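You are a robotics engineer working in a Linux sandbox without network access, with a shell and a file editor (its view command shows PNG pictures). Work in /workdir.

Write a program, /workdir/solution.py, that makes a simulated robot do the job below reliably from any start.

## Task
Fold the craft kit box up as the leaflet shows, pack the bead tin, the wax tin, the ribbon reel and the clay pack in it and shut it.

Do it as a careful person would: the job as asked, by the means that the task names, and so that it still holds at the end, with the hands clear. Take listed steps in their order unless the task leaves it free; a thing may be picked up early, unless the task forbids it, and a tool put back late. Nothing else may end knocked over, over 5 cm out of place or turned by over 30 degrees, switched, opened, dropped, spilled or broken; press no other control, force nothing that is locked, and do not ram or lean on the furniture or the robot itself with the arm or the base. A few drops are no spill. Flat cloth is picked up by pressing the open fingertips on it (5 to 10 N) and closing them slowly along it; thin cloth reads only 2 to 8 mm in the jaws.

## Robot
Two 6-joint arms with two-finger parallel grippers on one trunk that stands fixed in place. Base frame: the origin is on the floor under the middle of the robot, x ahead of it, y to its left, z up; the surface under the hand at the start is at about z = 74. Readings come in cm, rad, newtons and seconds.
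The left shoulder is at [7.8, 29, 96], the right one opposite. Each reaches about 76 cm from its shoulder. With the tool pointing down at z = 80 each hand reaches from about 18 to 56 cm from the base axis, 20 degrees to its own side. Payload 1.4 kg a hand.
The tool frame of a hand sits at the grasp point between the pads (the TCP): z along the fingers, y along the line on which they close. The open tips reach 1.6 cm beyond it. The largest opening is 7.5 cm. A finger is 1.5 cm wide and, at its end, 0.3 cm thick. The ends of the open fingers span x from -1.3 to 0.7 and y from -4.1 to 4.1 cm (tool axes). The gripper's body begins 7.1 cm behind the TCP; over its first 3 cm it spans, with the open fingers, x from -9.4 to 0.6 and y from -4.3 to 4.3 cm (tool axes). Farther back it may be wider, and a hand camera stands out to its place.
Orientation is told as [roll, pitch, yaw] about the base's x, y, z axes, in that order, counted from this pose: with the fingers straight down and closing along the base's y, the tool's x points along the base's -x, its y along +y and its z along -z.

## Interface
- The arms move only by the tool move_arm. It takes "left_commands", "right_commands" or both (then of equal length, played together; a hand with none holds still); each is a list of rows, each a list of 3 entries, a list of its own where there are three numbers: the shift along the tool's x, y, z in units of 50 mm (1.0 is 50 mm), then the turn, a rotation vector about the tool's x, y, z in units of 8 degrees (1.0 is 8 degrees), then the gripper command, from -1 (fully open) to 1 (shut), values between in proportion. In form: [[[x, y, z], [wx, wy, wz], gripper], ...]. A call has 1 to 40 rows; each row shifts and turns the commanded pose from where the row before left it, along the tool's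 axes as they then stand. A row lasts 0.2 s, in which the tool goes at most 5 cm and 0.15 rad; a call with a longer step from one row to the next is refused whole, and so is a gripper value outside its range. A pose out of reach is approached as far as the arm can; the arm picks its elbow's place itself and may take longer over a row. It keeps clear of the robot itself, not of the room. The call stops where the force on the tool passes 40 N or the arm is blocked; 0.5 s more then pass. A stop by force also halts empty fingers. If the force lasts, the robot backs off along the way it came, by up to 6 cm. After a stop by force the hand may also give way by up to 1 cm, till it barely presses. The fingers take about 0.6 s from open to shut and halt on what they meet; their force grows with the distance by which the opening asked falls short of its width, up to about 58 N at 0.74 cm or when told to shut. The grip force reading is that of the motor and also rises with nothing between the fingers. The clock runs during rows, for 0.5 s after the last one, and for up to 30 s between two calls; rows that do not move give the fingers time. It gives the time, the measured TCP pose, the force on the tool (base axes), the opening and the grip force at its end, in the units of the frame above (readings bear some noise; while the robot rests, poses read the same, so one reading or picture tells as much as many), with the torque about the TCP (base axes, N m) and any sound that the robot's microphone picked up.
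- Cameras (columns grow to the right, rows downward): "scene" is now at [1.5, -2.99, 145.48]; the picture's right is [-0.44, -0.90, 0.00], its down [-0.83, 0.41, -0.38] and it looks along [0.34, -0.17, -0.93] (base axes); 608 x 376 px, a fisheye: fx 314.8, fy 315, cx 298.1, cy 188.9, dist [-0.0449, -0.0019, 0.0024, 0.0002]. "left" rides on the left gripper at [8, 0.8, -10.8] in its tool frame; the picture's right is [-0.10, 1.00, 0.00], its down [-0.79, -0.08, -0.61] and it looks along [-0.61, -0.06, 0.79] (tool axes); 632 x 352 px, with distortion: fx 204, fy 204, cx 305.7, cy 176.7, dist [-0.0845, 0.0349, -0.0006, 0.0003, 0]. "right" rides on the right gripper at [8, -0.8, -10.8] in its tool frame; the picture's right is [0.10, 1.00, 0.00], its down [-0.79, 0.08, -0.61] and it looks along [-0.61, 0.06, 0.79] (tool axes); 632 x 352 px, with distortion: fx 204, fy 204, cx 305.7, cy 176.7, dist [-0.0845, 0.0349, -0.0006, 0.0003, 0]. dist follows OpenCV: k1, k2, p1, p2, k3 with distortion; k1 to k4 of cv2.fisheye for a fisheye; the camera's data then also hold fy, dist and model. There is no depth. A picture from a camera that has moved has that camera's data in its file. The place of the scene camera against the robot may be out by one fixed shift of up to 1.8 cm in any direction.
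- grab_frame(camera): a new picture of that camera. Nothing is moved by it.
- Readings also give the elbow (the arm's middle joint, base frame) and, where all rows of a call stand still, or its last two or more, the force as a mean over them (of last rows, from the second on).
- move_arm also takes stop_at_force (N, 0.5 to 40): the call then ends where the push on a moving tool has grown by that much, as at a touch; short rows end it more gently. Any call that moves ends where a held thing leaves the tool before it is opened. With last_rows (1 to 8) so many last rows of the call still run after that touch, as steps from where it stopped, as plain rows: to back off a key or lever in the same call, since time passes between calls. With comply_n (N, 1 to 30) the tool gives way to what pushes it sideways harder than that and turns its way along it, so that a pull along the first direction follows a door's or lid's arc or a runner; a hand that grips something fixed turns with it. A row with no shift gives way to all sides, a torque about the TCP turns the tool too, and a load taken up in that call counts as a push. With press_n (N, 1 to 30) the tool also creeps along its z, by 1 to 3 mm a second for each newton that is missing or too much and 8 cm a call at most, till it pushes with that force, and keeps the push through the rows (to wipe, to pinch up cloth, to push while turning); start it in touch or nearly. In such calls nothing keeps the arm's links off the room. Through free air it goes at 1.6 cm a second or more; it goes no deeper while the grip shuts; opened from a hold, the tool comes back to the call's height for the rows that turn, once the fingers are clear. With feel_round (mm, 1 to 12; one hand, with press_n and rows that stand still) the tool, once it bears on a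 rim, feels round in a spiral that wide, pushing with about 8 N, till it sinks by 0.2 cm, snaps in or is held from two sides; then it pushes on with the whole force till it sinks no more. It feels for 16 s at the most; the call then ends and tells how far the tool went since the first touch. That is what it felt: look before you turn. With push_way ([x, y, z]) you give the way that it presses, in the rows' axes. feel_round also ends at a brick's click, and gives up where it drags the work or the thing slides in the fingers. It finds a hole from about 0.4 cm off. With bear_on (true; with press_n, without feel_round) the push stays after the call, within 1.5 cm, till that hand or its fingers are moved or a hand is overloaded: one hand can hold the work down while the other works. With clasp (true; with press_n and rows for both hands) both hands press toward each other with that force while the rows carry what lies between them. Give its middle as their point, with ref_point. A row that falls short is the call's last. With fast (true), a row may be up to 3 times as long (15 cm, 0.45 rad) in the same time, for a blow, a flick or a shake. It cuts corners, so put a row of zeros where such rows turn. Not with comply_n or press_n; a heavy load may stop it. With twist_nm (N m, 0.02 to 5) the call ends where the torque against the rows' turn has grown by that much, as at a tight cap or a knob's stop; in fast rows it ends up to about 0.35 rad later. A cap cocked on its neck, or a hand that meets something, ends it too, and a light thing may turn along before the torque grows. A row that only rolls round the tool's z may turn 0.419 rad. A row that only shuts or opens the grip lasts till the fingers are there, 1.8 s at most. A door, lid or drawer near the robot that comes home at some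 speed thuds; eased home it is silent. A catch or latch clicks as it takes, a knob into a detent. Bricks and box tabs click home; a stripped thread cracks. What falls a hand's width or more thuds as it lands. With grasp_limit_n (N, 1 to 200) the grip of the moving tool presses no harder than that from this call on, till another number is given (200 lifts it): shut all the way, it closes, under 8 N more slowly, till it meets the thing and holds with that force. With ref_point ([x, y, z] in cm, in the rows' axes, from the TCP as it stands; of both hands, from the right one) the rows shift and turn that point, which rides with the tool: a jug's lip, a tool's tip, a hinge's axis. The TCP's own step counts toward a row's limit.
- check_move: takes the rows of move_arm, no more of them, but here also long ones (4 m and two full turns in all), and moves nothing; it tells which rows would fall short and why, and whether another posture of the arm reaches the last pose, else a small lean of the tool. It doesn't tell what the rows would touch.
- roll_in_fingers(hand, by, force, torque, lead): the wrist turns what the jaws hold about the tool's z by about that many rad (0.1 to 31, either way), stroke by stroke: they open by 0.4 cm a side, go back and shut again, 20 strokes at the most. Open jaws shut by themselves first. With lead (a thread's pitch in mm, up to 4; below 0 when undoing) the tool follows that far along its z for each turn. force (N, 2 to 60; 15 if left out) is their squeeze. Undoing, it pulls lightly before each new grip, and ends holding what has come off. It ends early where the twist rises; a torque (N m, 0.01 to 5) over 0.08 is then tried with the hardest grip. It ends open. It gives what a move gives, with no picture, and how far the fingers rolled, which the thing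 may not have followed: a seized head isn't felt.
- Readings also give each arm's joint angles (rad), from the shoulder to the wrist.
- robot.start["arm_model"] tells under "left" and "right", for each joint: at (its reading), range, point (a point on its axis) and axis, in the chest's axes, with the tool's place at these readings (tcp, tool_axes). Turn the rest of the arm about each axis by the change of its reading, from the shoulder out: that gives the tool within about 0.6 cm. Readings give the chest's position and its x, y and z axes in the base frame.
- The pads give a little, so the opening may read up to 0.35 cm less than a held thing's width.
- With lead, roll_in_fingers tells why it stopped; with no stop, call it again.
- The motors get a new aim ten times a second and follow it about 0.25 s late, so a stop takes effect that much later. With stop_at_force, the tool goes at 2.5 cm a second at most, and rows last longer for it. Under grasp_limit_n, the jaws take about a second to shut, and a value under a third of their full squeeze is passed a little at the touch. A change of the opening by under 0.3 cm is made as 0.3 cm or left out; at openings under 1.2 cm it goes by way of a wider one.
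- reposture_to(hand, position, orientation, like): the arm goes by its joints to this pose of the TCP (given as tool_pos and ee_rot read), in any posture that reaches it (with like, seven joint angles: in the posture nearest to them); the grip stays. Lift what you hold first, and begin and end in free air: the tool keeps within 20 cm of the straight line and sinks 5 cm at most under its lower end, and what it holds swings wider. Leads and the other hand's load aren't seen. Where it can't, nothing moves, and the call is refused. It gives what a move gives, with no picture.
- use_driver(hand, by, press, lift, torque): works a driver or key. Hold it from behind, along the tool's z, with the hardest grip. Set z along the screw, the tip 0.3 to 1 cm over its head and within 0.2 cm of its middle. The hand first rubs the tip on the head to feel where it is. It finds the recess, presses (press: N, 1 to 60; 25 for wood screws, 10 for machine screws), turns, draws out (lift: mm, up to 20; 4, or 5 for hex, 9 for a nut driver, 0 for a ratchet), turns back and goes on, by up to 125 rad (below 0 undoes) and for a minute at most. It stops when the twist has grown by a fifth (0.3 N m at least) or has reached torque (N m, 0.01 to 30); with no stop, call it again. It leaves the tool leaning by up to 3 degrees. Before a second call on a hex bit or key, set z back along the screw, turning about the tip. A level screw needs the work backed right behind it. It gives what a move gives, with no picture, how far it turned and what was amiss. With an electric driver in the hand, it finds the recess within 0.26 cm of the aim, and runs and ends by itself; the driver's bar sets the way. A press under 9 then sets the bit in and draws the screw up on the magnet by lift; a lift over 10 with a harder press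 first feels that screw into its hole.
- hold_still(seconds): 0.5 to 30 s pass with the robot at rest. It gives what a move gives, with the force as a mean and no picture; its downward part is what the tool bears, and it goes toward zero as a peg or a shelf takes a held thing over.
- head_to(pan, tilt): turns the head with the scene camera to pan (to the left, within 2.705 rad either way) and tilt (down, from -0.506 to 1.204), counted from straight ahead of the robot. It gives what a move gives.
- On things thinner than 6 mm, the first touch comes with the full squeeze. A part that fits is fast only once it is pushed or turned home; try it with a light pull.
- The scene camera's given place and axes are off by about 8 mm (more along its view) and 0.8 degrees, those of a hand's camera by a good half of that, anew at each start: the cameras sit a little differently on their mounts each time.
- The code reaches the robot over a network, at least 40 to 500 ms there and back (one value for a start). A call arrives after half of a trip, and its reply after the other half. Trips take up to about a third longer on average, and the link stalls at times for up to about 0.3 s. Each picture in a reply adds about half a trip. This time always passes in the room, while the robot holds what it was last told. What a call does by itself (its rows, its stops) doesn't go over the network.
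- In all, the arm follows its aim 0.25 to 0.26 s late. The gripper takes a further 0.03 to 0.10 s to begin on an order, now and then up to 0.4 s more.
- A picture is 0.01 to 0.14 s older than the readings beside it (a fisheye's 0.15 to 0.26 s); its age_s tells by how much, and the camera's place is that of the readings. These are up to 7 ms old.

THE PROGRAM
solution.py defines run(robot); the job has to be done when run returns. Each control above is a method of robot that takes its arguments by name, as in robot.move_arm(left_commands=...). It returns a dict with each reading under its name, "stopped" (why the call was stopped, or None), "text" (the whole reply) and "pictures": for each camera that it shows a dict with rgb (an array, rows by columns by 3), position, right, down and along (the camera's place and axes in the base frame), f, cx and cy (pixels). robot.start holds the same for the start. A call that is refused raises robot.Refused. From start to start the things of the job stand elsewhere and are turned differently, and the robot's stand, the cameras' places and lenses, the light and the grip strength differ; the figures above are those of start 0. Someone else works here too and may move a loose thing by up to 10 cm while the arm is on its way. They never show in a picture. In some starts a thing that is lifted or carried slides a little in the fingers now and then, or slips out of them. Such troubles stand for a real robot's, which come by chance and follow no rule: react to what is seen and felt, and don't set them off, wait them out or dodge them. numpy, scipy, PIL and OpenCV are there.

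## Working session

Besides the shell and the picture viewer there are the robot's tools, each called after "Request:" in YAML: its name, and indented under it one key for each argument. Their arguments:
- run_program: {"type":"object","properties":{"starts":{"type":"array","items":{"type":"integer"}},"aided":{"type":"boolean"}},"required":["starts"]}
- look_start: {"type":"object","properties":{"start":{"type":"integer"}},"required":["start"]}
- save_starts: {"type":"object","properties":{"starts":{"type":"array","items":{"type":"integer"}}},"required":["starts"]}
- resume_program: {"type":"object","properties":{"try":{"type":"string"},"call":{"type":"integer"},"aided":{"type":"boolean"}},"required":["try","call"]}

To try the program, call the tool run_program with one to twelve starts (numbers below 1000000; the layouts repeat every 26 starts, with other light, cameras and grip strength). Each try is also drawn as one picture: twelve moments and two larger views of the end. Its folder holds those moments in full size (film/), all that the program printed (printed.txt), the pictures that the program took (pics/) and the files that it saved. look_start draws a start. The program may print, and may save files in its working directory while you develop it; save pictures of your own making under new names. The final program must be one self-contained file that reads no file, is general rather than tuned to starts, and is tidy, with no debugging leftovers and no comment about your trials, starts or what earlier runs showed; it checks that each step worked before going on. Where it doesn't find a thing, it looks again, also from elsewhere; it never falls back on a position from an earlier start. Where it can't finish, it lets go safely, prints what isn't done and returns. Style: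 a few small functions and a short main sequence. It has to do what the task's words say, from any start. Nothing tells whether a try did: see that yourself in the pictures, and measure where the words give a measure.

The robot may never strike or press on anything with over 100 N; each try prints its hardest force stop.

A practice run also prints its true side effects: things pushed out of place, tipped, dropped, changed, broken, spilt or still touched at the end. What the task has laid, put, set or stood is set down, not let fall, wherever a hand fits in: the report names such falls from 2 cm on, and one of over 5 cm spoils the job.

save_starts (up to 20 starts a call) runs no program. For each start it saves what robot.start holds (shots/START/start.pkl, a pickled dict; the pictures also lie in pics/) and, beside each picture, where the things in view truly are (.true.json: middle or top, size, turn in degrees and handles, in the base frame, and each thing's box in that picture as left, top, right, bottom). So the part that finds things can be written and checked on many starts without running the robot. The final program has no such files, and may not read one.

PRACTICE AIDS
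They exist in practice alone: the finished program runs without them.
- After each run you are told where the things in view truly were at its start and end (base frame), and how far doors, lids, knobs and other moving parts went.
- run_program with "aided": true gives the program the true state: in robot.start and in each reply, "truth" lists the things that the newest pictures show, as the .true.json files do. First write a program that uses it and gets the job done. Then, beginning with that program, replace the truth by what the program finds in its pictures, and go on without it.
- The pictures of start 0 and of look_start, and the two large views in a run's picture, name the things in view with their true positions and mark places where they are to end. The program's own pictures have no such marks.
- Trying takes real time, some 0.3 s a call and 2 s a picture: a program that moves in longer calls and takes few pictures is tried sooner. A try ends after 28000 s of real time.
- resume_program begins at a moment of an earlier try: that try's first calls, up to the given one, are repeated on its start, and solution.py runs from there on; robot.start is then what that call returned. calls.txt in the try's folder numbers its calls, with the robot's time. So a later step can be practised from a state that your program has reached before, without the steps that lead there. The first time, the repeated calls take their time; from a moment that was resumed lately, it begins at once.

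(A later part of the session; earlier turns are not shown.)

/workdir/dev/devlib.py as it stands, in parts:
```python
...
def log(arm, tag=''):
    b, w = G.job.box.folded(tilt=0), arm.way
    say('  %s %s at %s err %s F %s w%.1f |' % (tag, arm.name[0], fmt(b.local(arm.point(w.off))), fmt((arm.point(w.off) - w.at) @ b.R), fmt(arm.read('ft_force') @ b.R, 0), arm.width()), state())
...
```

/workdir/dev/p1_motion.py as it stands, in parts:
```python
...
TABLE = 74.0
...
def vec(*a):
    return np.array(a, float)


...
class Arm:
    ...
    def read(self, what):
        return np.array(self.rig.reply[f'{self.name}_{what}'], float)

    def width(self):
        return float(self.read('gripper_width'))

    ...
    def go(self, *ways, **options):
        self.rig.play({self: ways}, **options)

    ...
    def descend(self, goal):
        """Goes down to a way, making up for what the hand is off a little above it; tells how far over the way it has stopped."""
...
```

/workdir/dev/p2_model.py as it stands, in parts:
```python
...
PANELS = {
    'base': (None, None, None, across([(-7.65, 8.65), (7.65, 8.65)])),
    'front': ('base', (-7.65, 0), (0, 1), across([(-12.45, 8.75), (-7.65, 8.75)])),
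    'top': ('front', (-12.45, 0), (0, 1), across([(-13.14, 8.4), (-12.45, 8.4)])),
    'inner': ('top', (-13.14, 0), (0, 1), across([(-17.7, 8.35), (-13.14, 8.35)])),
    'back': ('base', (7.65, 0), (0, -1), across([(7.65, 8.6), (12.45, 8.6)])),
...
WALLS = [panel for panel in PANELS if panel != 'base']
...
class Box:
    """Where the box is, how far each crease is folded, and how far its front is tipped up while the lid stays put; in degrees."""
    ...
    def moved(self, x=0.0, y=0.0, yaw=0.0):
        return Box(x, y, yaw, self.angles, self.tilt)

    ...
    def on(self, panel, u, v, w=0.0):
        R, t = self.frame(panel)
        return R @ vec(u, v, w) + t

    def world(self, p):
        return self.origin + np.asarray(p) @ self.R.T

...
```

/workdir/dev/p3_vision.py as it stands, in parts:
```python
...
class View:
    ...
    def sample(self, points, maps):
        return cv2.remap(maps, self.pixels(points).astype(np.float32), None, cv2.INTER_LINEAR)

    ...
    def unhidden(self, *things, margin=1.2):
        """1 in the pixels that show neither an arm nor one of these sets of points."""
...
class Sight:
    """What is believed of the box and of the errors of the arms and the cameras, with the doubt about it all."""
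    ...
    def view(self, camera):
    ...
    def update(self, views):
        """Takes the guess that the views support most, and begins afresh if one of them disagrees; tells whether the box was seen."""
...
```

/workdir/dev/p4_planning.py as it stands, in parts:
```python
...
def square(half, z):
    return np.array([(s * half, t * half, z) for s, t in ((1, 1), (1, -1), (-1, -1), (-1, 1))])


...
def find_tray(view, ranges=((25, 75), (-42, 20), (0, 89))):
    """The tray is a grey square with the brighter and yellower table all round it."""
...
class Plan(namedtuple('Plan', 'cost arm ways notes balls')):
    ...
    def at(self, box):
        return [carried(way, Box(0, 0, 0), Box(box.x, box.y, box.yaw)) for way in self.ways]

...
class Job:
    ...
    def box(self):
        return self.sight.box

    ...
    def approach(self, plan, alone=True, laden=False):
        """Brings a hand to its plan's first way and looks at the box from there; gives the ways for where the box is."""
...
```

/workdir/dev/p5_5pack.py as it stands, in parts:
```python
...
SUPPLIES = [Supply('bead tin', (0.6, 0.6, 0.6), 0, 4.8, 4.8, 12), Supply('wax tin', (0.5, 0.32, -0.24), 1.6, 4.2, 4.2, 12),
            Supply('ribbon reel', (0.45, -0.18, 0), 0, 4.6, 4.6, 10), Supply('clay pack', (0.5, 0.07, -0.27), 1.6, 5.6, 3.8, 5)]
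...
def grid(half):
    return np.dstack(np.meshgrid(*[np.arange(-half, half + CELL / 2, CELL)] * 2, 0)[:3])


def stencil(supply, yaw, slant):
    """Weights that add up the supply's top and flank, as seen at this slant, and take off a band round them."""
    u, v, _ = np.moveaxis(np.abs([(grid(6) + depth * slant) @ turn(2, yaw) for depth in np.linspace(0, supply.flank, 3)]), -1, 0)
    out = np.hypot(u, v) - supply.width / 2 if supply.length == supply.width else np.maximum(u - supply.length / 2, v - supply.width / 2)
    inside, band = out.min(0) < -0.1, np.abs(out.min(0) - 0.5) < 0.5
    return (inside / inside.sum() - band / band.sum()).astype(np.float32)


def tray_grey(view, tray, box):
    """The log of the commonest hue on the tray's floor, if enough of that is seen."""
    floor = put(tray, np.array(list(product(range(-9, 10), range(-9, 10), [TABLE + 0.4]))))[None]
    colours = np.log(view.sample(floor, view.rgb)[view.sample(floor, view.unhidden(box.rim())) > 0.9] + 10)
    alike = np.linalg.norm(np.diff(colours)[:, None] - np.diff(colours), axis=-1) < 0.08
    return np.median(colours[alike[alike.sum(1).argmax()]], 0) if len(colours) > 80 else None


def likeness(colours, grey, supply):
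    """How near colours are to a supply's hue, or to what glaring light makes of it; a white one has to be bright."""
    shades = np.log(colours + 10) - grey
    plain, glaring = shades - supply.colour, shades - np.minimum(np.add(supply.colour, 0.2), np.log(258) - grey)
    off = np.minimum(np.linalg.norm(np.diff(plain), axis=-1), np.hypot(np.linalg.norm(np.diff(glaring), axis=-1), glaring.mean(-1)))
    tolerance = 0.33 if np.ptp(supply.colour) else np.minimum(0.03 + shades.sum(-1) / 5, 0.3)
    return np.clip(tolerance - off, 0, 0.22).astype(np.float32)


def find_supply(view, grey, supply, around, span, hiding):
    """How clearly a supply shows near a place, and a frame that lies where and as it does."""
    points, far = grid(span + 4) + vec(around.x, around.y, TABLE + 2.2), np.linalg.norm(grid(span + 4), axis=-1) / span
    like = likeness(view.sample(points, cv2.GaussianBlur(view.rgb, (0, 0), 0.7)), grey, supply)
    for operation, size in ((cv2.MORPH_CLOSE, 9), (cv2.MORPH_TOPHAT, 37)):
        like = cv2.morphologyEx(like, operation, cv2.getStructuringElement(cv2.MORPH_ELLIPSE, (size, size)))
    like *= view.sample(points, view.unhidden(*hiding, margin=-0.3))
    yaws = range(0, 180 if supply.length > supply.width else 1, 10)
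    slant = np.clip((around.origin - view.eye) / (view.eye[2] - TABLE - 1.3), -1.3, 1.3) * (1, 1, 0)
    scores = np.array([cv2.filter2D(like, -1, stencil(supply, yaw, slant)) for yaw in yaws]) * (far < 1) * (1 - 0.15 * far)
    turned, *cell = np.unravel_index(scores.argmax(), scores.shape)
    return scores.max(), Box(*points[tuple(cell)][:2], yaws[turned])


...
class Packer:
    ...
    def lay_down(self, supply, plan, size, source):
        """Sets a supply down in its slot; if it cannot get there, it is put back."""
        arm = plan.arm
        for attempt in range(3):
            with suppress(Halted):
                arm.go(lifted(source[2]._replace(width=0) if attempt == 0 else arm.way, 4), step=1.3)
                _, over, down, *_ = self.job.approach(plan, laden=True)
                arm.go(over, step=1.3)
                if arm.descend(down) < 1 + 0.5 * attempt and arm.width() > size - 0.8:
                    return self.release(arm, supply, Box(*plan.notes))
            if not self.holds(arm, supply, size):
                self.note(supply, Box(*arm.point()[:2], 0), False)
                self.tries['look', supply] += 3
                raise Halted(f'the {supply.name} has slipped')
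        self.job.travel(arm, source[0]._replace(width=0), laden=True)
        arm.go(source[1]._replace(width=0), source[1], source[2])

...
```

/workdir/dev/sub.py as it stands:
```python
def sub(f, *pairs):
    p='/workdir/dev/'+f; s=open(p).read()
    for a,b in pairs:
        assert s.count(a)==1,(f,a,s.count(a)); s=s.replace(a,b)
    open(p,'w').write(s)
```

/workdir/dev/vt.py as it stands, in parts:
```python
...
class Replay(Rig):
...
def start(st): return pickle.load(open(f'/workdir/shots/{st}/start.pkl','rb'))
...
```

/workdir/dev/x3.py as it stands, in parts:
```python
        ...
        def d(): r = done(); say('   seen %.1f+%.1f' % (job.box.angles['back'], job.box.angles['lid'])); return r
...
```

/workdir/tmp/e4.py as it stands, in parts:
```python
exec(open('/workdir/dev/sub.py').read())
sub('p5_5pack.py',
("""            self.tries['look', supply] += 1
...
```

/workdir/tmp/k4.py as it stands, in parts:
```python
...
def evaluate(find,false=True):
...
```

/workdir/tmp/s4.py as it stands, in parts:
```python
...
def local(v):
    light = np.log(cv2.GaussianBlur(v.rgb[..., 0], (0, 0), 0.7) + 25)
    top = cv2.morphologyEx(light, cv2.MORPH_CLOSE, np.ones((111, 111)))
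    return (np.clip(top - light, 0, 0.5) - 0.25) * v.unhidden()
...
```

View /workdir/tmp/a.png

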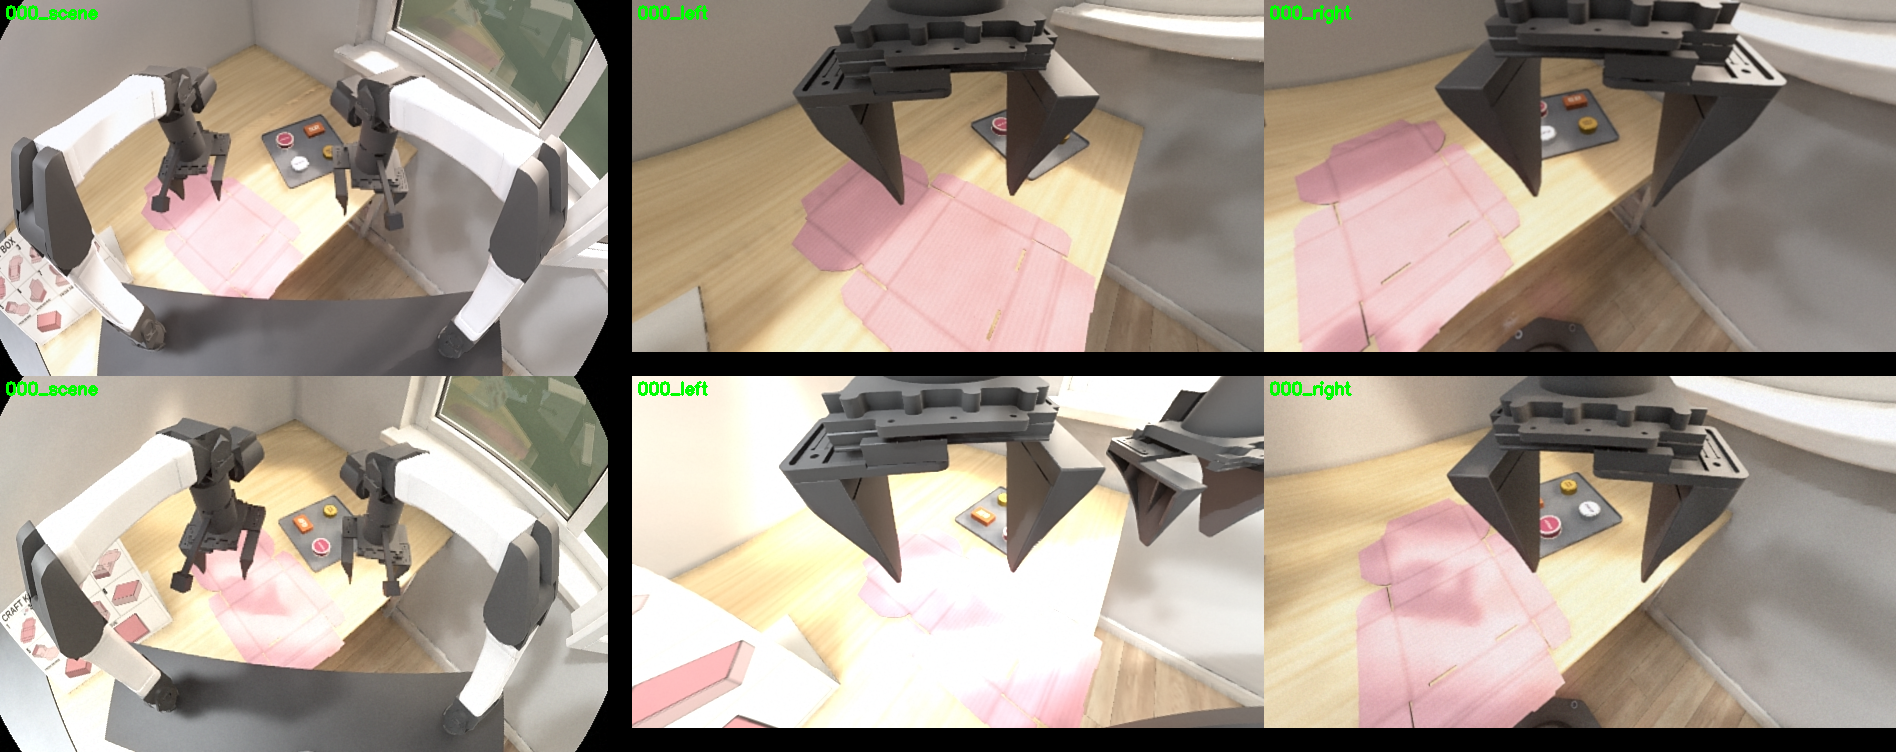

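```bash
cd /workdir && cat tmp/k4.py | cut -c1-260; ls -la tmp/sup.pkl
```

```text
exec(open('/workdir/dev/vt.py').read())
D=pickle.load(open('tmp/sup.pkl','rb'))
def cases():
    greys={}
    for d in D:
        v=View(*d['view']).correct(d['err']); box=Box(*d['box']); tb=Box(*d['tb']); g=tray_grey(v,d['tray'],box)
        if g is not None: greys[d['run'],v.camera]=g
        g=greys.get((d['run'],v.camera),greys.get((d['run'],'scene')))
        if v.camera!='scene' and v.eye[2]>TABLE+30: continue
        for x in SUPPLIES:
            if x.name not in d['items']: continue
            c,yaw,fresh=d['items'][x.name]; c=vec(*c); loc=tb.local(c); inside=np.abs(loc[:2]).max()<8
            if not fresh or v.camera!='scene' and np.linalg.norm((c-v.eye)[:2])>22: continue
            if v.camera!='scene':
                px=v.pixels(c)
                if not (200<px[0]<420 and 90<px[1]<240): continue
            yield d,v,g,box,x,(box.world(loc) if inside else c),inside,yaw
def evaluate(find,false=True):
    rows=[]
    for d,v,g,box,x,c,inside,yaw in cases():
        sc,b=find(v,g,x,Box(c[0],c[1],0),3 if v.camera!='scene' else 4,box); f=0
        if false and v.camera=='scene' and not inside and d['n']%3==0:
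            f=find(v,g,x,Box(*d['tray'][:2],0),26,box,c)[0]
        rows.append((v.camera=='scene',inside,x.name,sc,np.hypot(b.x-c[0],b.y-c[1]),f,d['run'][1:3]+'/'+d['run'][9:]+'@%d'%d['n']))
    for key in sorted(set(r[:3] for r in rows)):
        R=[r for r in rows if r[:3]==key]; S=np.array([r[3:6] for r in R])
        print('scene' if key[0] else 'hand ','in ' if key[1] else 'out',key[2][:4],'%3d'%len(R),'med %.2f'%np.median(S[:,0]),'low',' '.join('%.2f(%s)'%(r[3],r[6]) for r in sorted(R,key=lambda r:r[3])[:3]),'err %.2f'%np.median(S[:,1]),np.sort(S[:,1])[-3:].round
-rw-r--r-- 1 agent agent 251934873 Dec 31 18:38 tmp/sup.pkl
```

```bash
cd /workdir && cat > tmp/k6.py <<'E'
exec(open('/workdir/tmp/k5.py').read().split('def find(')[0])
D=[d for d in D if d['run']!='064_start33']
SUPPLIES[1:] = []
def mk(mode, a=0.45, lo=0.0):
  def find(view, grey, supply, around, span, box, but=None):
    points = grid(span + 4) + vec(around.x, around.y, TABLE + 2.2)
    colours = view.sample(points, cv2.GaussianBlur(view.rgb, (0, 0), 0.7))
    if mode == 0: like = likeness(colours, grey, supply)
    else:
        shades = np.log(colours + 10) - grey
        plain, glaring = shades - supply.colour, shades - np.minimum(np.add(supply.colour, 0.2), np.log(258) - grey)
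        off = np.minimum(np.linalg.norm(np.diff(plain), axis=-1), np.hypot(np.linalg.norm(np.diff(glaring), axis=-1), glaring.mean(-1)))
        like = (np.clip(0.3 - off, 0, 0.22) * np.clip((shades.mean(-1) - lo) / a, 0, 2)).astype(np.float32)
    for operation, size in ((cv2.MORPH_CLOSE, 9), (cv2.MORPH_TOPHAT, 37)):
        like = cv2.morphologyEx(like, operation, cv2.getStructuringElement(cv2.MORPH_ELLIPSE, (size, size)))
    like = np.minimum(like, 0.22)
    hid=[box.world([box.on(panel, *corner) for corner in PANELS[panel][3]]) for panel in WALLS]*int(np.abs(box.local(around.origin)).max()>7)
    like *= view.sample(points, view.unhidden(*hid,margin=-0.3))
    slant = np.clip((around.origin - view.eye) / (view.eye[2] - TABLE - 1.3), -1.3, 1.3) * (1, 1, 0)
    scores = np.array([cv2.filter2D(like, -1, stencil(supply, 0, slant))]) * (np.linalg.norm(grid(span + 4), axis=-1) < span)
    if but is not None: scores*=np.linalg.norm((points-but)[...,:2],axis=-1)>5
    turned, *cell = np.unravel_index(scores.argmax(), scores.shape)
    return scores.max(), Box(*points[tuple(cell)][:2], 0)
  return find
def extra(find):
    out = []
    for st in (5024, 5000, 5007, 5022, 5035, 5016, 5039):
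        r = start(st); sight = Sight(Replay(r)); scene = sight.view('scene'); sight.update([scene, sight.view('left')]); tray = find_tray(scene)
        sc, b = find(scene, tray_grey(scene, tray, sight.box), SUPPLIES[0], Box(*tray), 12, Box(0, 99, 0)); out.append('%.2f' % sc)
    print(out)
for args in ((0,), (1, 0.45), (1, 0.55), (1, 0.5, -0.05)):
    print(args); evaluate(mk(*args)); extra(mk(*args))
E
time python3 tmp/k6.py | cut -c1-250
```

```text
(0,)
hand  out bead  17 med 0.17 low 0.06(64/31@515) 0.06(64/31@507) 0.06(64/31@511) err 1.26 [1.5 1.5 2.8] false [6. 7. 9.]
hand  in  bead   7 med 0.19 low 0.18(63/14@554) 0.19(65/41@630) 0.19(65/50@500) err 0.45 [0.6 0.6 0.6] false [0. 0. 0.]
scene out bead  87 med 0.18 low 0.13(63/4@400) 0.13(64/20@421) 0.14(63/20@438) err 0.63 [1.2 1.3 1.3] false [ 7. 11. 11.]
scene in  bead 109 med 0.20 low 0.13(64/28@569) 0.14(64/28@551) 0.16(63/25@535) err 0.20 [1.5 1.5 1.5] false [0. 0. 0.]
['0.05', '0.10', '0.12', '0.11', '0.12', '0.13', '0.16']
(1, 0.45)
hand  out bead  17 med 0.19 low 0.05(64/31@511) 0.06(64/31@507) 0.06(64/31@515) err 1.26 [1.5 1.5 2.8] false [5. 5. 6.]
hand  in  bead   7 med 0.18 low 0.17(63/14@554) 0.17(65/50@500) 0.17(63/14@528) err 0.45 [0.6 0.6 0.6] false [0. 0. 0.]
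scene out bead  87 med 0.19 low 0.14(65/47@554) 0.15(65/47@578) 0.15(65/47@574) err 0.63 [1.2 1.3 1.3] false [7. 7. 7.]
scene in  bead 109 med 0.18 low 0.14(64/28@569) 0.14(64/28@551) 0.14(63/4@455) err 0.20 [1.5 1.5 1.5] false [0. 0. 0.]
['0.16', '0.11', '0.17', '0.18', '0.12', '0.19', '0.19']
(1, 0.55)
hand  out bead  17 med 0.17 low 0.04(64/31@511) 0.05(64/31@507) 0.05(64/31@515) err 1.26 [1.5 1.5 2.8] false [4. 4. 5.]
hand  in  bead   7 med 0.15 low 0.14(65/50@500) 0.14(63/14@554) 0.15(63/14@528) err 0.45 [0.6 0.6 0.6] false [0. 0. 0.]
scene out bead  87 med 0.18 low 0.12(65/47@554) 0.12(65/47@578) 0.12(65/47@574) err 0.63 [1.2 1.3 1.3] false [5. 6. 6.]
scene in  bead 109 med 0.18 low 0.12(63/4@455) 0.12(63/18@485) 0.13(63/4@471) err 0.20 [1.5 1.5 1.5] false [0. 0. 0.]
['0.15', '0.11', '0.18', '0.18', '0.11', '0.18', '0.17']
(1, 0.5, -0.05)
hand  out bead  17 med 0.18 low 0.07(64/31@511) 0.07(64/31@507) 0.07(64/31@515) err 1.26 [1.5 1.5 2.8] false [5. 5. 6.]
hand  in  bead   7 med 0.18 low 0.17(63/14@554) 0.17(65/50@500) 0.18(63/14@528) err 0.45 [0.6 0.6 0.6] false [0. 0. 0.]
scene out bead  87 med 0.19 low 0.14(65/47@554) 0.14(65/47@578) 0.14(65/47@574) err 0.63 [1.2 1.3 1.3] false [6. 7. 7.]
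scene in  bead 109 med 0.18 low 0.14(64/28@569) 0.14(64/28@551) 0.14(63/4@455) err 0.20 [1.5 1.5 1.5] false [0. 0. 0.]
['0.16', '0.11', '0.17', '0.18', '0.12', '0.18', '0.18']
real	1m8.697s
user	1m6.967s
sys	0m1.668s
```

```bash
cd /workdir && python3 - <<'E'
exec(open('/workdir/dev/sub.py').read())
sub('p5_5pack.py', ('''    tolerance = 0.33 if np.ptp(supply.colour) else np.minimum(0.03 + shades.sum(-1) / 5, 0.3)
    return np.clip(tolerance - off, 0, 0.22).astype(np.float32)
''', '''    bright = 1 if np.ptp(supply.colour) else np.clip(2 * shades.mean(-1) + 0.1, 0, 2)
    return (np.clip(0.32 - off, 0, 0.22) * bright).astype(np.float32)
'''), ('''    like *= view.sample(points, view.unhidden(*hiding, margin=-0.3))
''', '''    like = np.minimum(like, 0.22) * view.sample(points, view.unhidden(*hiding, margin=-0.3))
'''),
('''        """Sets a supply down in its slot; if it cannot get there, it is put back."""''',
'''        """Sets a supply down in its slot, farther out if it comes to lie on a neighbour; if it cannot get there, it is put back."""'''),
('''                _, over, down, *_ = self.job.approach(plan, laden=True)
                arm.go(over, step=1.3)
                if arm.descend(down) < 1 + 0.5 * attempt and arm.width() > size - 0.8:
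''', '''                self.job.approach(plan, laden=True)
                x, y, _ = self.job.box.world(np.sign(plan.notes) * (0.6, 0.9, 0) * min(attempt, 1))
                _, over, down, *_ = plan.at(self.job.box.moved(x, y, self.job.box.yaw))
                arm.go(over, step=1.3)
                if arm.descend(down) < 0.55 + 0.7 * attempt and arm.width() > size - 0.8:
'''))
E
cat > tmp/k7.py <<'E'
exec(open('/workdir/tmp/k5.py').read().split('def find(')[0])
D=[d for d in D if d['run']!='064_start33']
def find(view, grey, supply, around, span, box, but=None):
    hid=[box.world([box.on(panel, *corner) for corner in PANELS[panel][3]]) for panel in WALLS]*int(np.abs(box.local(around.origin)).max()>7)
    if but is not None: hid = hid + [but + square(4, 0), but + square(4, 1.5)]
    return find_supply(view, grey, supply, around, span, hid)
evaluate(find)
E
python3 tmp/k7.py | cut -c1-200; python3 tmp/s5.py | grep -E "^(5024|5000|5022|5039)"
```

```text
hand  out bead  17 med 0.18 low 0.06(64/31@511) 0.07(64/31@507) 0.07(64/31@515) err 1.26 [1.5 1.5 2.6] false [4. 5. 6.]
hand  out clay  22 med 0.19 low 0.07(64/31@467) 0.07(64/31@463) 0.07(64/31@471) err 0.63 [1.2 1.2 1.6] false [3. 3. 6.]
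hand  out ribb  32 med 0.15 low 0.13(64/31@507) 0.13(64/31@511) 0.14(63/25@505) err 1.25 [2.  2.2 2.2] false [0. 0. 0.]
hand  out wax   39 med 0.19 low 0.11(65/47@529) 0.13(65/39@476) 0.15(65/35@732) err 0.82 [1.7 1.8 2.6] false [3. 3. 3.]
hand  in  bead   7 med 0.17 low 0.17(65/50@500) 0.17(63/14@554) 0.17(63/14@528) err 0.45 [0.6 0.6 0.6] false [0. 0. 0.]
hand  in  clay   9 med 0.17 low 0.13(65/50@500) 0.14(63/11@512) 0.15(63/11@448) err 0.20 [0.2 0.3 0.6] false [0. 0. 0.]
hand  in  ribb   4 med 0.16 low 0.14(65/41@630) 0.15(65/50@500) 0.16(65/41@621) err 0.85 [0.8 0.9 1.8] false [0. 0. 0.]
hand  in  wax    6 med 0.16 low 0.15(65/50@500) 0.16(63/14@528) 0.16(63/14@538) err 0.20 [0.2 0.2 0.4] false [0. 0. 0.]
scene out bead  87 med 0.18 low 0.14(65/47@554) 0.14(65/47@578) 0.14(65/47@574) err 0.60 [1.2 1.3 1.3] false [6. 6. 6.]
scene out clay  73 med 0.20 low 0.15(65/47@525) 0.15(65/47@522) 0.18(63/4@400) err 0.45 [1.1 1.1 1.2] false [9. 9. 9.]
scene out ribb 125 med 0.14 low 0.12(65/41@512) 0.12(65/41@530) 0.12(65/41@556) err 0.28 [1.2 1.2 1.2] false [5. 5. 5.]
scene out wax  104 med 0.19 low 0.12(65/47@522) 0.13(63/4@423) 0.13(65/47@525) err 0.58 [1.2 1.2 1.2] false [3. 3. 4.]
scene in  bead 109 med 0.17 low 0.13(64/28@569) 0.14(64/28@551) 0.14(63/4@455) err 0.00 [1.5 1.5 1.5] false [0. 0. 0.]
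scene in  clay 123 med 0.17 low 0.03(64/38@660) 0.05(63/24@665) 0.06(63/17@575) err 0.20 [3.8 3.8 3.8] false [0. 0. 0.]
scene in  ribb  71 med 0.14 low 0.06(64/38@660) 0.09(64/34@472) 0.09(64/34@447) err 0.00 [0.4 0.4 0.4] false [0. 0. 0.]
scene in  wax   92 med 0.18 low 0.05(64/38@660) 0.08(63/24@665) 0.09(63/24@649) err 0.20 [0.4 0.4 0.4] false [0. 0. 0.]
5000 box True 0.2 -1 | tray 0.52 e0.8 | 0.10 e0.8 | 0.18 e1.0 | 0.06 e1.6h | 0.16 e1.0h
5022 box True 0.9 -0 | tray 0.56 e1.4 | 0.16 e1.0 | 0.18 e1.0 | 0.13 e1.2h | 0.18 e1.1
5024 box True 0.4 -0 | tray 0.62 e-1.0 | 0.14 e0.3 | 0.11 e0.7 | 0.12 e0.2 | 0.18 e0.1
5039 box True 1.2 0 | tray 0.70 e-1.0 | 0.17 e1.3 | 0.17 e1.1 | 0.13 e1.4 | 0.13 e1.1h
```

```bash
cd /workdir && for s in 33 50 49; do echo "=== $s"; grep -vE "^   (close|lies|plans|slide|seen|items)| pick | lay |^room" runs/066_start$s/log.txt | cut -c1-150; done
```

```text
=== 33
 catch c21 t39 #2 [35.4 19.7 y-8] RS17
 catch c32 t68 #4 [35.6 20.0 y-8] RS33
 catch c43 t95 #6 [35.5 19.5 y-8] RS69
 overfold c52 t115 #8 [35.6 19.8 y-8] RS76 rfe-4 rbe-4
 overfold c61 t135 #10 [35.7 20.1 y-9] RS80 rfe-7 rbe-7
   blame l 0.6,0.7,1.7,0.7,1.6,0.5
 catch c72 t164 #12 [35.7 20.3 y-9] LS7
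 catch c83 t193 #14 [35.8 19.9 y-8] LS26
 catch c94 t222 #16 [35.8 20.0 y-8] LS69
 overfold c103 t241 #18 [35.7 19.7 y-8] LS76 lfe-2 lbe-2
 overfold c112 t261 #20 [35.6 19.5 y-7] LS79 lfe-4 lbe-4
   blame l -0.0,0.5,2.2,0.3,1.5,-0.0
== sides c112 t261 real 294
 rbe sweep c129 t299 #25 [33.4 20.7 y-37] LS85 RS73 rbe79
 rbe press c135 t313 #27 [33.4 20.7 y-37] RS77 rbe86
   look 32 l True 0.2,-0.5,0.1,0.0 {'RS': '78/85'}
 lfe sweep c158 t372 #33 [33.7 27.0 y-46] LS71 lfe65 RS85
 lfe press c164 t386 #35 [33.8 27.1 y-46] LS78 lfe87
 lbe sweep c187 t452 #41 [31.1 7.2 y24] LS69 lbe83
 lbe press c193 t466 #43 [31.1 7.2 y24] LS77 lbe91
 rfe sweep c216 t520 #49 [51.5 10.2 y-4] LS85 RS74 rfe76
 rfe press c222 t539 #51 [51.5 10.2 y-4] RS80 rfe85
== ears c226 t543 real 696
   look 54 l True -0.1,-0.5,1.2,0.0 {'RS': '87/80'}
   look 55 r True -0.3,-0.7,-0.4,0.0 {'RS': '87/80'}
 raised c245 #56 52.9,10.5,-1.5 69,8,5 [52.8 11.0 y-2] F67 T7 I6 LS89
   blame r 1.1,0.6,2.1,-0.4,1.7,-0.6
   HALTED c260 a hand has strayed
   look 57 s True 0.3,-0.3,0.9,0.0 {'I': '7/1', 'LS': '89/79'}
   look 58 l True 0.3,-0.4,1.2,0.0 {'I': '10/1', 'LS': '89/79'}
 raised c295 #63 46.0,6.7,45.6 78,19,7 [45.6 7.1 y45] F81 T16 I1 lfe89 rfe87
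   STOP 310 stopped in row 5 (right hand): the held thing left the tool; the commanded pose is now the measured one
 lock c320 t725 #64 [45.7 7.1 y46] F90 T79 I100 RS89 rfe90
   look 65 l True 0.3,-0.3,-0.5,0.0 {'T': '86/79', 'I': '93/99'}
   TEXT 324 heard: click, click
   look 66 ls True 0.5,-0.3,-0.4,0.0 {'T': '82/90', 'I': '97/89'}
 seat_tabs c327 t746 #66 [45.7 7.1 y46] T90 I89
   blame l 0.8,0.8,1.3,1.0,1.6,-1.6
== front c327 t746 real 970
   look 67 l True 0.5,-0.2,-0.2,0.0 {'T': '83/90', 'I': '96/89'}
   look 68 ls True 0.5,-0.4,0.3,0.0 {'T': '83/90', 'I': '97/89'}
   look 69 l True 0.3,-0.1,0.3,0.0 {'T': '82/90', 'I': '97/89'}
   look 70 ls True 0.5,-0.3,-0.2,0.0 {'T': '81/90', 'I': '97/89'}
 tip c341 t785 #70 [39.7 4.7 y47] B27 LS91
== back c341 t785 real 1018
   look 71 l True 0.4,-0.3,-0.2,0.0 {'T': '82/90', 'I': '97/89'}
   look 72 ls True 0.3,-0.3,0.8,0.0 {'T': '82/90', 'I': '97/89'}
   look 73 l True 0.3,-0.2,0.6,0.0 {'T': '82/90', 'I': '97/89'}
   look 74 ls True 0.4,-0.4,0.0,0.0 {'T': '82/90', 'I': '96/89', 'rw': '7/0'}
 catch c359 t834 #74 [39.9 3.4 y108] B23 LS89
   look 75 l True 0.3,-0.2,0.2,0.0 {'T': '82/90', 'rw': '6/0'}
   look 76 ls True 0.4,-0.4,0.1,0.0 {'T': '82/90', 'rw': '8/0'}
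 catch c370 t865 #76 [40.2 3.5 y108] 
   blame l 0.3,0.8,1.6,0.8,1.7,-1.1
   look 77 l True 0.3,-0.2,0.3,0.0 {'T': '82/90', 'rw': '7/0'}
   look 78 ls True 0.4,-0.5,0.2,0.0 {'T': '82/90', 'rw': '8/0'}
 catch c381 t896 #78 [40.5 3.6 y108] 
   blame l 0.3,0.8,1.6,0.8,1.7,-1.1
   look 79 r True 0.5,-0.3,0.2,0.0 {'T': '82/90', 'I': '96/89'}
   look 80 rs True 0.3,-0.2,1.1,0.0 {'T': '83/90', 'I': '96/89', 'rw': '7/0'}
   look 81 l True 0.1,-0.1,0.5,0.0 {'T': '83/90', 'I': '96/89', 'rw': '7/0'}
   look 82 ls True 0.4,-0.3,0.3,0.0 {'T': '83/90', 'I': '96/89', 'rw': '8/0'}
 catch c401 t956 #82 [45.1 6.3 y129] LS91
   blame l 0.2,0.8,1.7,0.8,1.7,-0.8
   look 83 r True 0.6,-0.4,0.2,0.0 {'T': '83/90', 'I': '95/89'}
   look 84 rs True 0.3,-0.4,1.1,0.0 {'T': '83/89', 'I': '95/89'}
   look 85 l True 0.3,-0.3,1.0,0.0 {'T': '83/89', 'rw': '7/0'}
   look 86 ls True 0.4,-0.4,0.7,0.0 {'T': '83/89'}
 catch c421 t1009 #86 [48.2 5.7 y132] rw30
   look 87 l True 0.3,-0.3,0.8,0.0 {'T': '83/89'}
   look 88 ls True 0.3,-0.3,1.0,0.0 {'T': '83/89'}
 catch c432 t1041 #88 [48.5 5.8 y132] rw91
   look 89 l True 0.3,-0.3,0.8,0.0 {'T': '83/89'}
   look 90 ls True 0.4,-0.3,0.8,0.0 {'T': '83/89', 'rw': '92/99'}
 overfold c441 t1065 #90 [48.5 5.8 y132] rw99
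   blame l 0.1,0.7,1.8,0.7,1.5,-0.7
   look 91 r True 0.3,-0.2,0.7,0.0 {'T': '83/89', 'I': '95/89'}
   look 92 rs True 0.3,-0.4,0.2,0.0 {'T': '83/89', 'I': '95/89'}
   look 93 l True 0.2,-0.4,0.4,0.0 {'T': '83/89', 'rw': '92/99'}
   look 94 ls True 0.2,-0.4,0.9,0.0 {'T': '83/89', 'rw': '92/99'}
 catch c461 t1119 #94 [49.5 6.9 y124] LS89 lw21
   look 95 l True 0.2,-0.3,1.2,0.0 {'T': '83/89', 'rw': '92/99'}
   look 96 ls True 0.3,-0.3,0.9,0.0 {'T': '83/89', 'rw': '92/99'}
 catch c472 t1150 #96 [49.2 6.5 y123] lw68
   look 97 l True 0.3,-0.3,1.1,0.0 {'T': '83/89'}
   look 98 ls True 0.4,-0.3,0.8,0.0 {'T': '83/89'}
 overfold c481 t1175 #98 [49.2 6.5 y123] lw89
   STOP 488 stopped in row 2 (left hand): the held thing left the tool; the commanded pose is now the measured one
   blame l -0.1,0.5,2.3,0.4,1.5,0.5
   HALTED c488 stopped in row 2 (le
 catch c504 t1241 #102 [48.8 7.0 y123] tk59
== tuck c507 t1247 real 1524
== down c507 t1247 real 1524
== pack c584 t1404 real 1657
 swung c606 [43.4 5.7 y102] B90 L56 rbe90
 tucked c612 #135 43.9,5.2,101.2 [43.5 5.5 y102] L85 tk107
   look 136 rls True 0.3,-0.4,0.3,0.0 {'tk': '90/84'}
 shut c623 t1482 #137 [43.0 3.1 y102] B88 L95 tk85
== shut c625 t1491 real 1756
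last [43.0 3.1 y102] 
end real 1757
=== 50
 catch c21 t37 #2 [40.5 20.0 y-15] LS17
 catch c32 t63 #4 [40.5 19.5 y-14] LS32
 catch c43 t91 #6 [40.6 19.8 y-14] LS69
 overfold c52 t109 #8 [40.5 19.6 y-14] LS77 lfe-4 lbe-4
 overfold c61 t127 #10 [40.4 19.5 y-14] LS80 lfe-7 lbe-7
   blame l 0.0,0.8,1.6,0.7,1.5,-0.2
   STOP 64 stopped in row 11 (left hand): the force on the tool passed its limit at 40 N (the readings are from after the stop); th
   blame l 0.6,0.8,1.6,0.8,1.6,0.3
   HALTED c64 stopped in row 11 (l
   look 14 ls True 0.5,-0.1,-0.5,0.0 {'RS': '17/5'}
 catch c80 t169 #14 [40.4 19.1 y-14] RS6
   look 15 l True 0.4,-0.1,-0.6,0.0 {'RS': '16/5'}
 catch c91 t195 #16 [40.5 19.7 y-13] RS24
   blame l 0.5,1.0,1.3,1.0,1.5,0.4
 catch c102 t222 #18 [40.9 20.6 y-15] RS38
 catch c113 t247 #20 [40.8 20.3 y-15] RS73
 overfold c122 t266 #22 [40.8 20.6 y-15] RS78 rfe-5 rbe-5
   blame l 0.6,0.7,1.9,0.5,1.6,0.2
 overfold c131 t285 #24 [40.8 20.6 y-15] RS82
   blame l 0.6,0.7,1.7,0.7,1.6,0.3
== sides c131 t285 real 321
 lfe sweep c149 t328 #29 [36.3 22.8 y-45] LS73 lfe64 RS85
   look 31 ls True 0.8,-0.1,-0.6,0.0 {'lfe': '76/86'}
 lfe press c155 t346 #31 [36.4 22.8 y-46] LS80 lfe87
   look 32 lrs True 0.6,-0.2,-0.6,0.0 {'lfe': '77/86'}
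   look 33 r True 0.7,-0.1,-0.8,0.0 {'lfe': '77/86'}
   look 34 l True 0.4,-0.1,-0.4,0.0 {'lfe': '77/86'}
 lfe press c170 t374 #35 [36.9 23.0 y-47] lfe88
 rbe sweep c185 t404 #39 [36.9 22.9 y-46] LS85 RS73 rbe83
 rbe press c191 t418 #41 [36.9 22.9 y-46] RS80 rbe89
 lbe sweep c214 t470 #47 [30.5 9.7 y43] LS74 lbe74 RS84
 lbe press c220 t483 #49 [30.5 9.7 y43] LS79 lbe89
 rfe sweep c243 t532 #55 [47.9 8.7 y-27] LS84 RS74 rfe82
 rfe press c249 t546 #57 [48.0 8.7 y-26] RS80 rfe89
== ears c253 t550 real 725
 raised c280 #64 45.3,12.1,-30.8 69,8,3 [44.5 12.0 y-31] F66 T7 I6 LS81 RS88
   STOP 294 stopped in row 5 (left hand): the held thing left the tool; the commanded pose is now the measured one
   look 65 lrs True 0.9,0.0,0.6,0.0 {'RS': '88/81'}
 lock c304 t645 #65 [44.5 12.0 y-32] F52 T52 I57 lfe85 RS82
   look 66 l True 1.0,0.0,0.2,0.0 {'RS': '87/81'}
   look 67 r True 0.9,-0.1,-0.1,0.0 {'RS': '88/81'}
 raised c323 #69 46.2,11.3,-32.7 81,49,49 [45.1 11.4 y-32] F81 T46 I52 lfe88 RS92
   STOP 333 stopped in row 5 (left hand): the held thing left the tool; the commanded pose is now the measured one
   look 70 lrs True 0.9,0.0,-0.0,0.0 {'T': '82/73'}
 lock c343 t715 #70 [45.7 11.5 y-34] F90 T74 I105 LS88 RS88
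   look 71 l True 1.0,-0.0,0.1,0.0 {'T': '80/73'}
   TEXT 347 heard: click, click
 seat_tabs c350 t731 #72 [45.7 11.5 y-34] T82 I97
   blame l 0.5,0.6,1.6,0.9,1.6,-0.6
== front c350 t731 real 994
   look 73 r True 0.9,0.1,-0.1,0.0 {'I': '104/97'}
   look 74 rs True 1.0,-0.2,0.1,0.0 {'I': '103/97'}
   look 75 l True 1.0,-0.0,-0.4,0.0 {'T': '73/81', 'I': '106/97'}
   look 76 ls True 1.1,0.0,-0.1,0.0 {'T': '73/81', 'I': '106/97'}
 tip c366 t774 #76 [30.7 9.3 y57] B27 RS90
== back c366 t774 real 1048
   look 77 l True 0.9,0.1,-0.0,0.0 {'T': '72/81', 'I': '106/97'}
   look 78 ls True 1.0,-0.0,0.6,0.0 {'T': '72/81', 'I': '107/97'}
   look 79 l True 1.0,0.1,0.6,0.0 {'T': '72/81'}
   look 80 ls True 1.0,-0.1,-0.0,0.0 {'T': '72/81', 'I': '107/97', 'lw': '2/17'}
 catch c384 t813 #80 [30.4 11.6 y66] B23 lw18
   blame l -0.3,0.4,2.4,0.3,1.5,0.9
   look 81 l True 1.0,0.0,0.2,0.0 {'T': '72/81', 'lw': '1/17'}
   look 82 ls True 1.1,-0.0,-0.4,0.0 {'T': '71/81', 'lw': '3/22'}
 catch c395 t843 #82 [30.2 11.6 y66] lw23
   blame l -0.3,0.4,2.4,0.2,1.7,1.0
   look 83 l True 1.0,-0.0,0.0,0.0 {'T': '71/81', 'I': '107/97'}
   look 84 ls True 1.1,-0.0,0.0,0.0 {'T': '71/81', 'I': '107/97'}
   look 85 l True 1.0,-0.0,-0.1,0.0 {'T': '71/81', 'lw': '8/22'}
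   look 86 ls True 0.9,-0.0,-0.1,0.0 {'T': '71/81', 'I': '107/97', 'lw': '15/27'}
 catch c413 t886 #86 [30.1 17.9 y64] lw27
   look 87 l True 1.0,0.0,0.1,0.0 {'T': '71/81', 'lw': '16/27'}
   look 88 ls True 1.0,0.0,-1.2,0.0 {'T': '71/81', 'I': '107/97', 'lw': '20/33'}
 catch c424 t915 #88 [30.3 17.7 y63] lw33
   blame l -0.5,0.5,2.3,0.4,1.5,0.6
   look 89 l True 1.0,0.0,-0.9,0.0 {'T': '71/81', 'lw': '21/33'}
   look 90 ls True 1.0,-0.1,0.1,0.0 {'T': '70/81'}
 catch c435 t944 #90 [30.2 17.5 y61] lw38
   look 91 l True 0.9,-0.2,-0.3,0.0 {'T': '69/81', 'I': '105/97'}
   look 92 ls True 1.1,-0.1,0.4,0.0 {'T': '70/81', 'I': '106/97'}
   look 93 l True 1.0,-0.1,0.6,0.0 {'T': '70/81'}
   look 94 ls True 1.0,-0.0,0.4,0.0 {'T': '70/81'}
 catch c453 t993 #94 [47.8 9.1 y121] B22 lw81
   look 95 l True 1.0,-0.1,0.5,0.0 {'T': '70/81'}
   look 96 ls True 1.0,-0.0,0.4,0.0 {'T': '70/81'}
 overfold c462 t1016 #96 [47.8 9.0 y121] lw94
   look 97 l True 1.0,0.1,0.2,0.0 {'T': '70/81'}
   look 98 ls True 1.1,-0.0,0.2,0.0 {'T': '70/81', 'rw': '11/25'}
 catch c473 t1045 #98 [47.6 8.5 y122] rw26
   look 99 l True 1.0,0.1,0.3,0.0 {'T': '70/81', 'rw': '18/25'}
   look 100 ls True 1.0,-0.1,-0.3,0.0 {'T': '70/81'}
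 catch c484 t1073 #100 [47.9 8.6 y122] rw76
   look 101 l True 0.9,0.0,-0.2,0.0 {'T': '70/81'}
   look 102 ls True 1.1,-0.1,-0.1,0.0 {'T': '69/81'}
 overfold c493 t1097 #102 [47.9 8.6 y122] rw95
   STOP 500 stopped in row 2 (left hand): the held thing left the tool; the commanded pose is now the measured one
   blame l -0.1,0.5,2.2,0.4,1.5,0.4
   HALTED c500 stopped in row 2 (le
 catch c516 t1158 #106 [48.6 8.0 y122] tk34 lbe87 rbe87
   look 107 r True 1.1,-0.0,-0.4,0.0 {'T': '70/81', 'I': '104/97'}
   look 108 rs True 1.0,-0.1,0.1,0.0 {'T': '70/81', 'I': '104/97'}
   look 110 ls True 1.1,-0.1,0.1,0.0 {'T': '70/81', 'I': '104/97'}
 catch c536 t1213 #110 [39.5 9.1 y101] tk59 LS90 lfe90
== tuck c539 t1218 real 1549
== down c539 t1218 real 1549
   look 115 l True 1.1,-0.2,0.4,0.0 {'T': '71/81', 'I': '104/97'}
   look 116 ls True 1.2,-0.1,0.5,0.0 {'T': '71/81', 'I': '104/97'}
   look 118 r True 1.2,0.1,0.2,0.0 {'T': '72/81', 'I': '103/97'}
   look 120 s True 1.2,-0.1,0.5,0.0 {'T': '72/81'}
 NUDGE c565 clay pack
   look 124 s True 1.2,-0.1,0.5,0.0 {'T': '72/81'}
   look 127 r True 1.2,-0.1,0.2,0.0 {'T': '72/81', 'I': '103/97'}
   look 129 s True 1.1,-0.1,0.4,0.0 {'T': '72/81'}
   look 132 l True 1.0,-0.1,0.2,0.0 {'T': '72/81', 'I': '103/97'}
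   look 134 s True 1.2,-0.0,0.4,0.0 {'T': '72/81'}
   look 137 r True 1.2,-0.0,-0.3,0.0 {'T': '73/81'}
   look 139 s True 1.2,-0.0,0.3,0.0 {'T': '73/81'}
== pack c630 t1389 real 1694
   look 141 r True 1.0,-0.0,0.2,0.0 {'T': '73/81'}
   look 142 l True 1.1,-0.0,0.4,0.0 {'T': '73/81'}
   look 143 rls True 1.0,0.1,1.0,0.0 {'T': '73/81'}
   look 144 rls True 1.1,-0.0,0.8,0.0 {'T': '73/81'}
 swung c645 [38.8 12.1 y100] B90 L54 lbe90 rbe90
   look 145 rls True 1.1,0.0,0.9,0.0 {'T': '73/81', 'tk': '94/114'}
 tucked c651 #145 40.2,11.5,100.9 [39.2 11.3 y101] L82 tk109
   look 146 rls True 1.0,0.0,-0.5,0.0 {'T': '74/82'}
   look 147 lrs True 1.0,-0.0,-0.3,0.0 {'T': '74/82'}
 shut c662 t1444 #147 [38.5 9.6 y102] B87 L93 tk86
== shut c664 t1452 real 1767
last [38.5 9.6 y102] 
end real 1768
=== 49
 catch c21 t38 #2 [31.6 20.6 y-13] RS20
 catch c32 t66 #4 [31.6 20.8 y-11] RS30
 catch c43 t92 #6 [31.6 20.4 y-11] RS67
 overfold c52 t110 #8 [32.0 21.6 y-11] 
   blame l 0.6,0.8,1.8,0.8,1.5,0.5
 overfold c61 t129 #10 [32.1 21.9 y-11] RS75 rfe-2 rbe-2
 overfold c70 t148 #12 [32.1 21.9 y-11] RS78 rfe-4 rbe-4
   blame l 0.6,0.7,1.9,0.6,1.6,0.4
 catch c90 t201 #16 [43.7 12.5 y-41] LS17
 catch c101 t230 #18 [43.2 11.5 y-41] LS31
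   STOP 104 stopped in row 11 (left hand): the force on the tool passed its limit at 40 N (the readings are from after the stop); th
   blame l 0.3,1.0,1.2,0.9,1.5,-0.4
   HALTED c104 stopped in row 11 (l
 catch c120 t271 #22 [43.2 11.5 y-41] LS70
 overfold c129 t291 #24 [42.9 11.0 y-40] LS78 lfe-2 lbe-3
 overfold c138 t310 #26 [42.8 10.8 y-39] LS81 lfe-5 lbe-5 rbe0
   blame l 0.2,0.8,1.6,0.6,1.5,-0.3
== sides c138 t310 real 345
 lfe sweep c156 t360 #31 [44.8 8.8 y-30] LS72 lfe68 RS85 rbe-2
 lfe press c162 t378 #33 [45.0 8.7 y-31] LS79 lfe86
   look 39 rs True -1.6,0.4,0.3,0.0 {'RS': '80/65'}
 rfe sweep c185 t439 #39 [46.9 8.6 y-30] LS85 RS65 rfe87
   look 40 r True -1.8,0.3,1.1,0.0 {'RS': '80/65'}
 rfe press c191 t454 #41 [46.9 8.6 y-30] RS78 rfe90
 rbe sweep c214 t511 #47 [38.9 14.9 y-31] RS72 rbe82
 rbe press c220 t525 #49 [38.9 14.9 y-31] RS77 rbe86
 lbe sweep c242 t570 #55 [31.6 6.7 y28] LS69 lbe77 RS83
 lbe press c248 t584 #57 [31.6 6.7 y28] LS79 lbe89
== ears c252 t588 real 766
 raised c278 #64 49.3,10.1,22.7 64,9,4 [51.0 10.2 y22] F64 T7 I6 LS89 lfe88 RS79
 lock c303 t683 #65 [50.9 10.1 y22] F90 T78 I101 lfe90 RS89
   TEXT 307 heard: click, click
 seat_tabs c310 t698 #67 [50.9 10.1 y22] T81 I98
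   blame l 0.5,0.8,1.3,1.0,1.6,0.9
== front c310 t698 real 931
   look 69 ls True -1.3,0.4,0.2,0.0 {'I': '104/98'}
 tip c331 t751 #73 [32.1 26.3 y-59] B24
== back c331 t751 real 996
   STOP 337 stopped in row 7 (left hand): the arm was blocked; the commanded pose is now the measured one
   blame l 0.4,1.2,0.9,1.1,1.5,-0.6
   HALTED c337 stopped in row 7 (le
   STOP 338 stopped (left hand): the held thing left the tool; the commanded pose is now the measured one
   look 77 ls True -1.3,0.2,0.3,0.0 {'lw': '18/24'}
 catch c360 t828 #79 [32.6 23.8 y-50] B20 lw77
 overfold c369 t852 #81 [32.7 23.8 y-50] lw90
 catch c380 t883 #83 [32.6 23.7 y-50] 
   blame l 0.7,0.6,2.0,0.2,1.5,-0.3
 catch c391 t913 #85 [32.4 23.6 y-50] 
   blame l 0.7,0.7,1.8,0.5,1.6,-0.2
 catch c409 t955 #89 [33.3 20.3 y-20] lbe88
   blame l 0.6,1.0,1.3,0.7,1.6,0.1
   STOP 414 stopped in row 22 (left hand): the held thing left the tool; the commanded pose is now the measured one
   blame l 0.5,1.2,0.8,1.1,1.6,0.2
   HALTED c414 stopped in row 22 (l
   STOP 415 stopped (left hand): the held thing left the tool; the commanded pose is now the measured one
   look 92 r True -0.8,0.5,-0.0,0.0 {'rw': '14/21'}
   look 94 l True -1.6,0.2,0.2,0.0 {'rw': '14/21'}
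   look 95 ls True -1.6,0.2,0.6,0.0 {'rw': '0/36'}
 catch c438 t1033 #95 [28.6 18.8 y1] rw36
   look 96 l True -1.7,0.5,-0.3,0.0 {'rw': '1/36'}
   look 97 ls True -1.2,0.4,0.4,0.0 {'rw': '11/36'}
   look 98 l True -1.2,0.3,0.1,0.0 {'rw': '14/36'}
 catch c456 t1075 #99 [32.2 26.2 y-39] rw80
 overfold c465 t1099 #101 [32.2 26.2 y-39] rw95
   STOP 477 stopped in row 22 (left hand): the held thing left the tool; the commanded pose is now the measured one
   blame l 0.5,1.1,1.0,1.1,1.4,1.2
   HALTED c477 stopped in row 22 (l
   look 106 l True -1.4,0.1,-0.3,0.0 {'tk': '11/18'}
 catch c493 t1174 #107 [31.6 27.4 y-58] tk32
 catch c504 t1202 #109 [31.6 27.4 y-58] tk55
== tuck c507 t1209 real 1518
== down c507 t1209 real 1518
== pack c584 t1369 real 1662
 swung c606 [41.7 8.8 y-79] B90 L57 lbe90
   look 142 lrs True -1.2,0.4,0.9,0.0 {'tk': '99/109'}
 tucked c612 #142 40.6,9.2,-77.1 [41.7 8.8 y-76] B87 L88 tk108
 shut c623 t1445 #144 [40.6 10.3 y-77] L94 tk86 rbe89
== shut c625 t1455 real 1772
last [40.6 10.3 y-77] 
end real 1773
```

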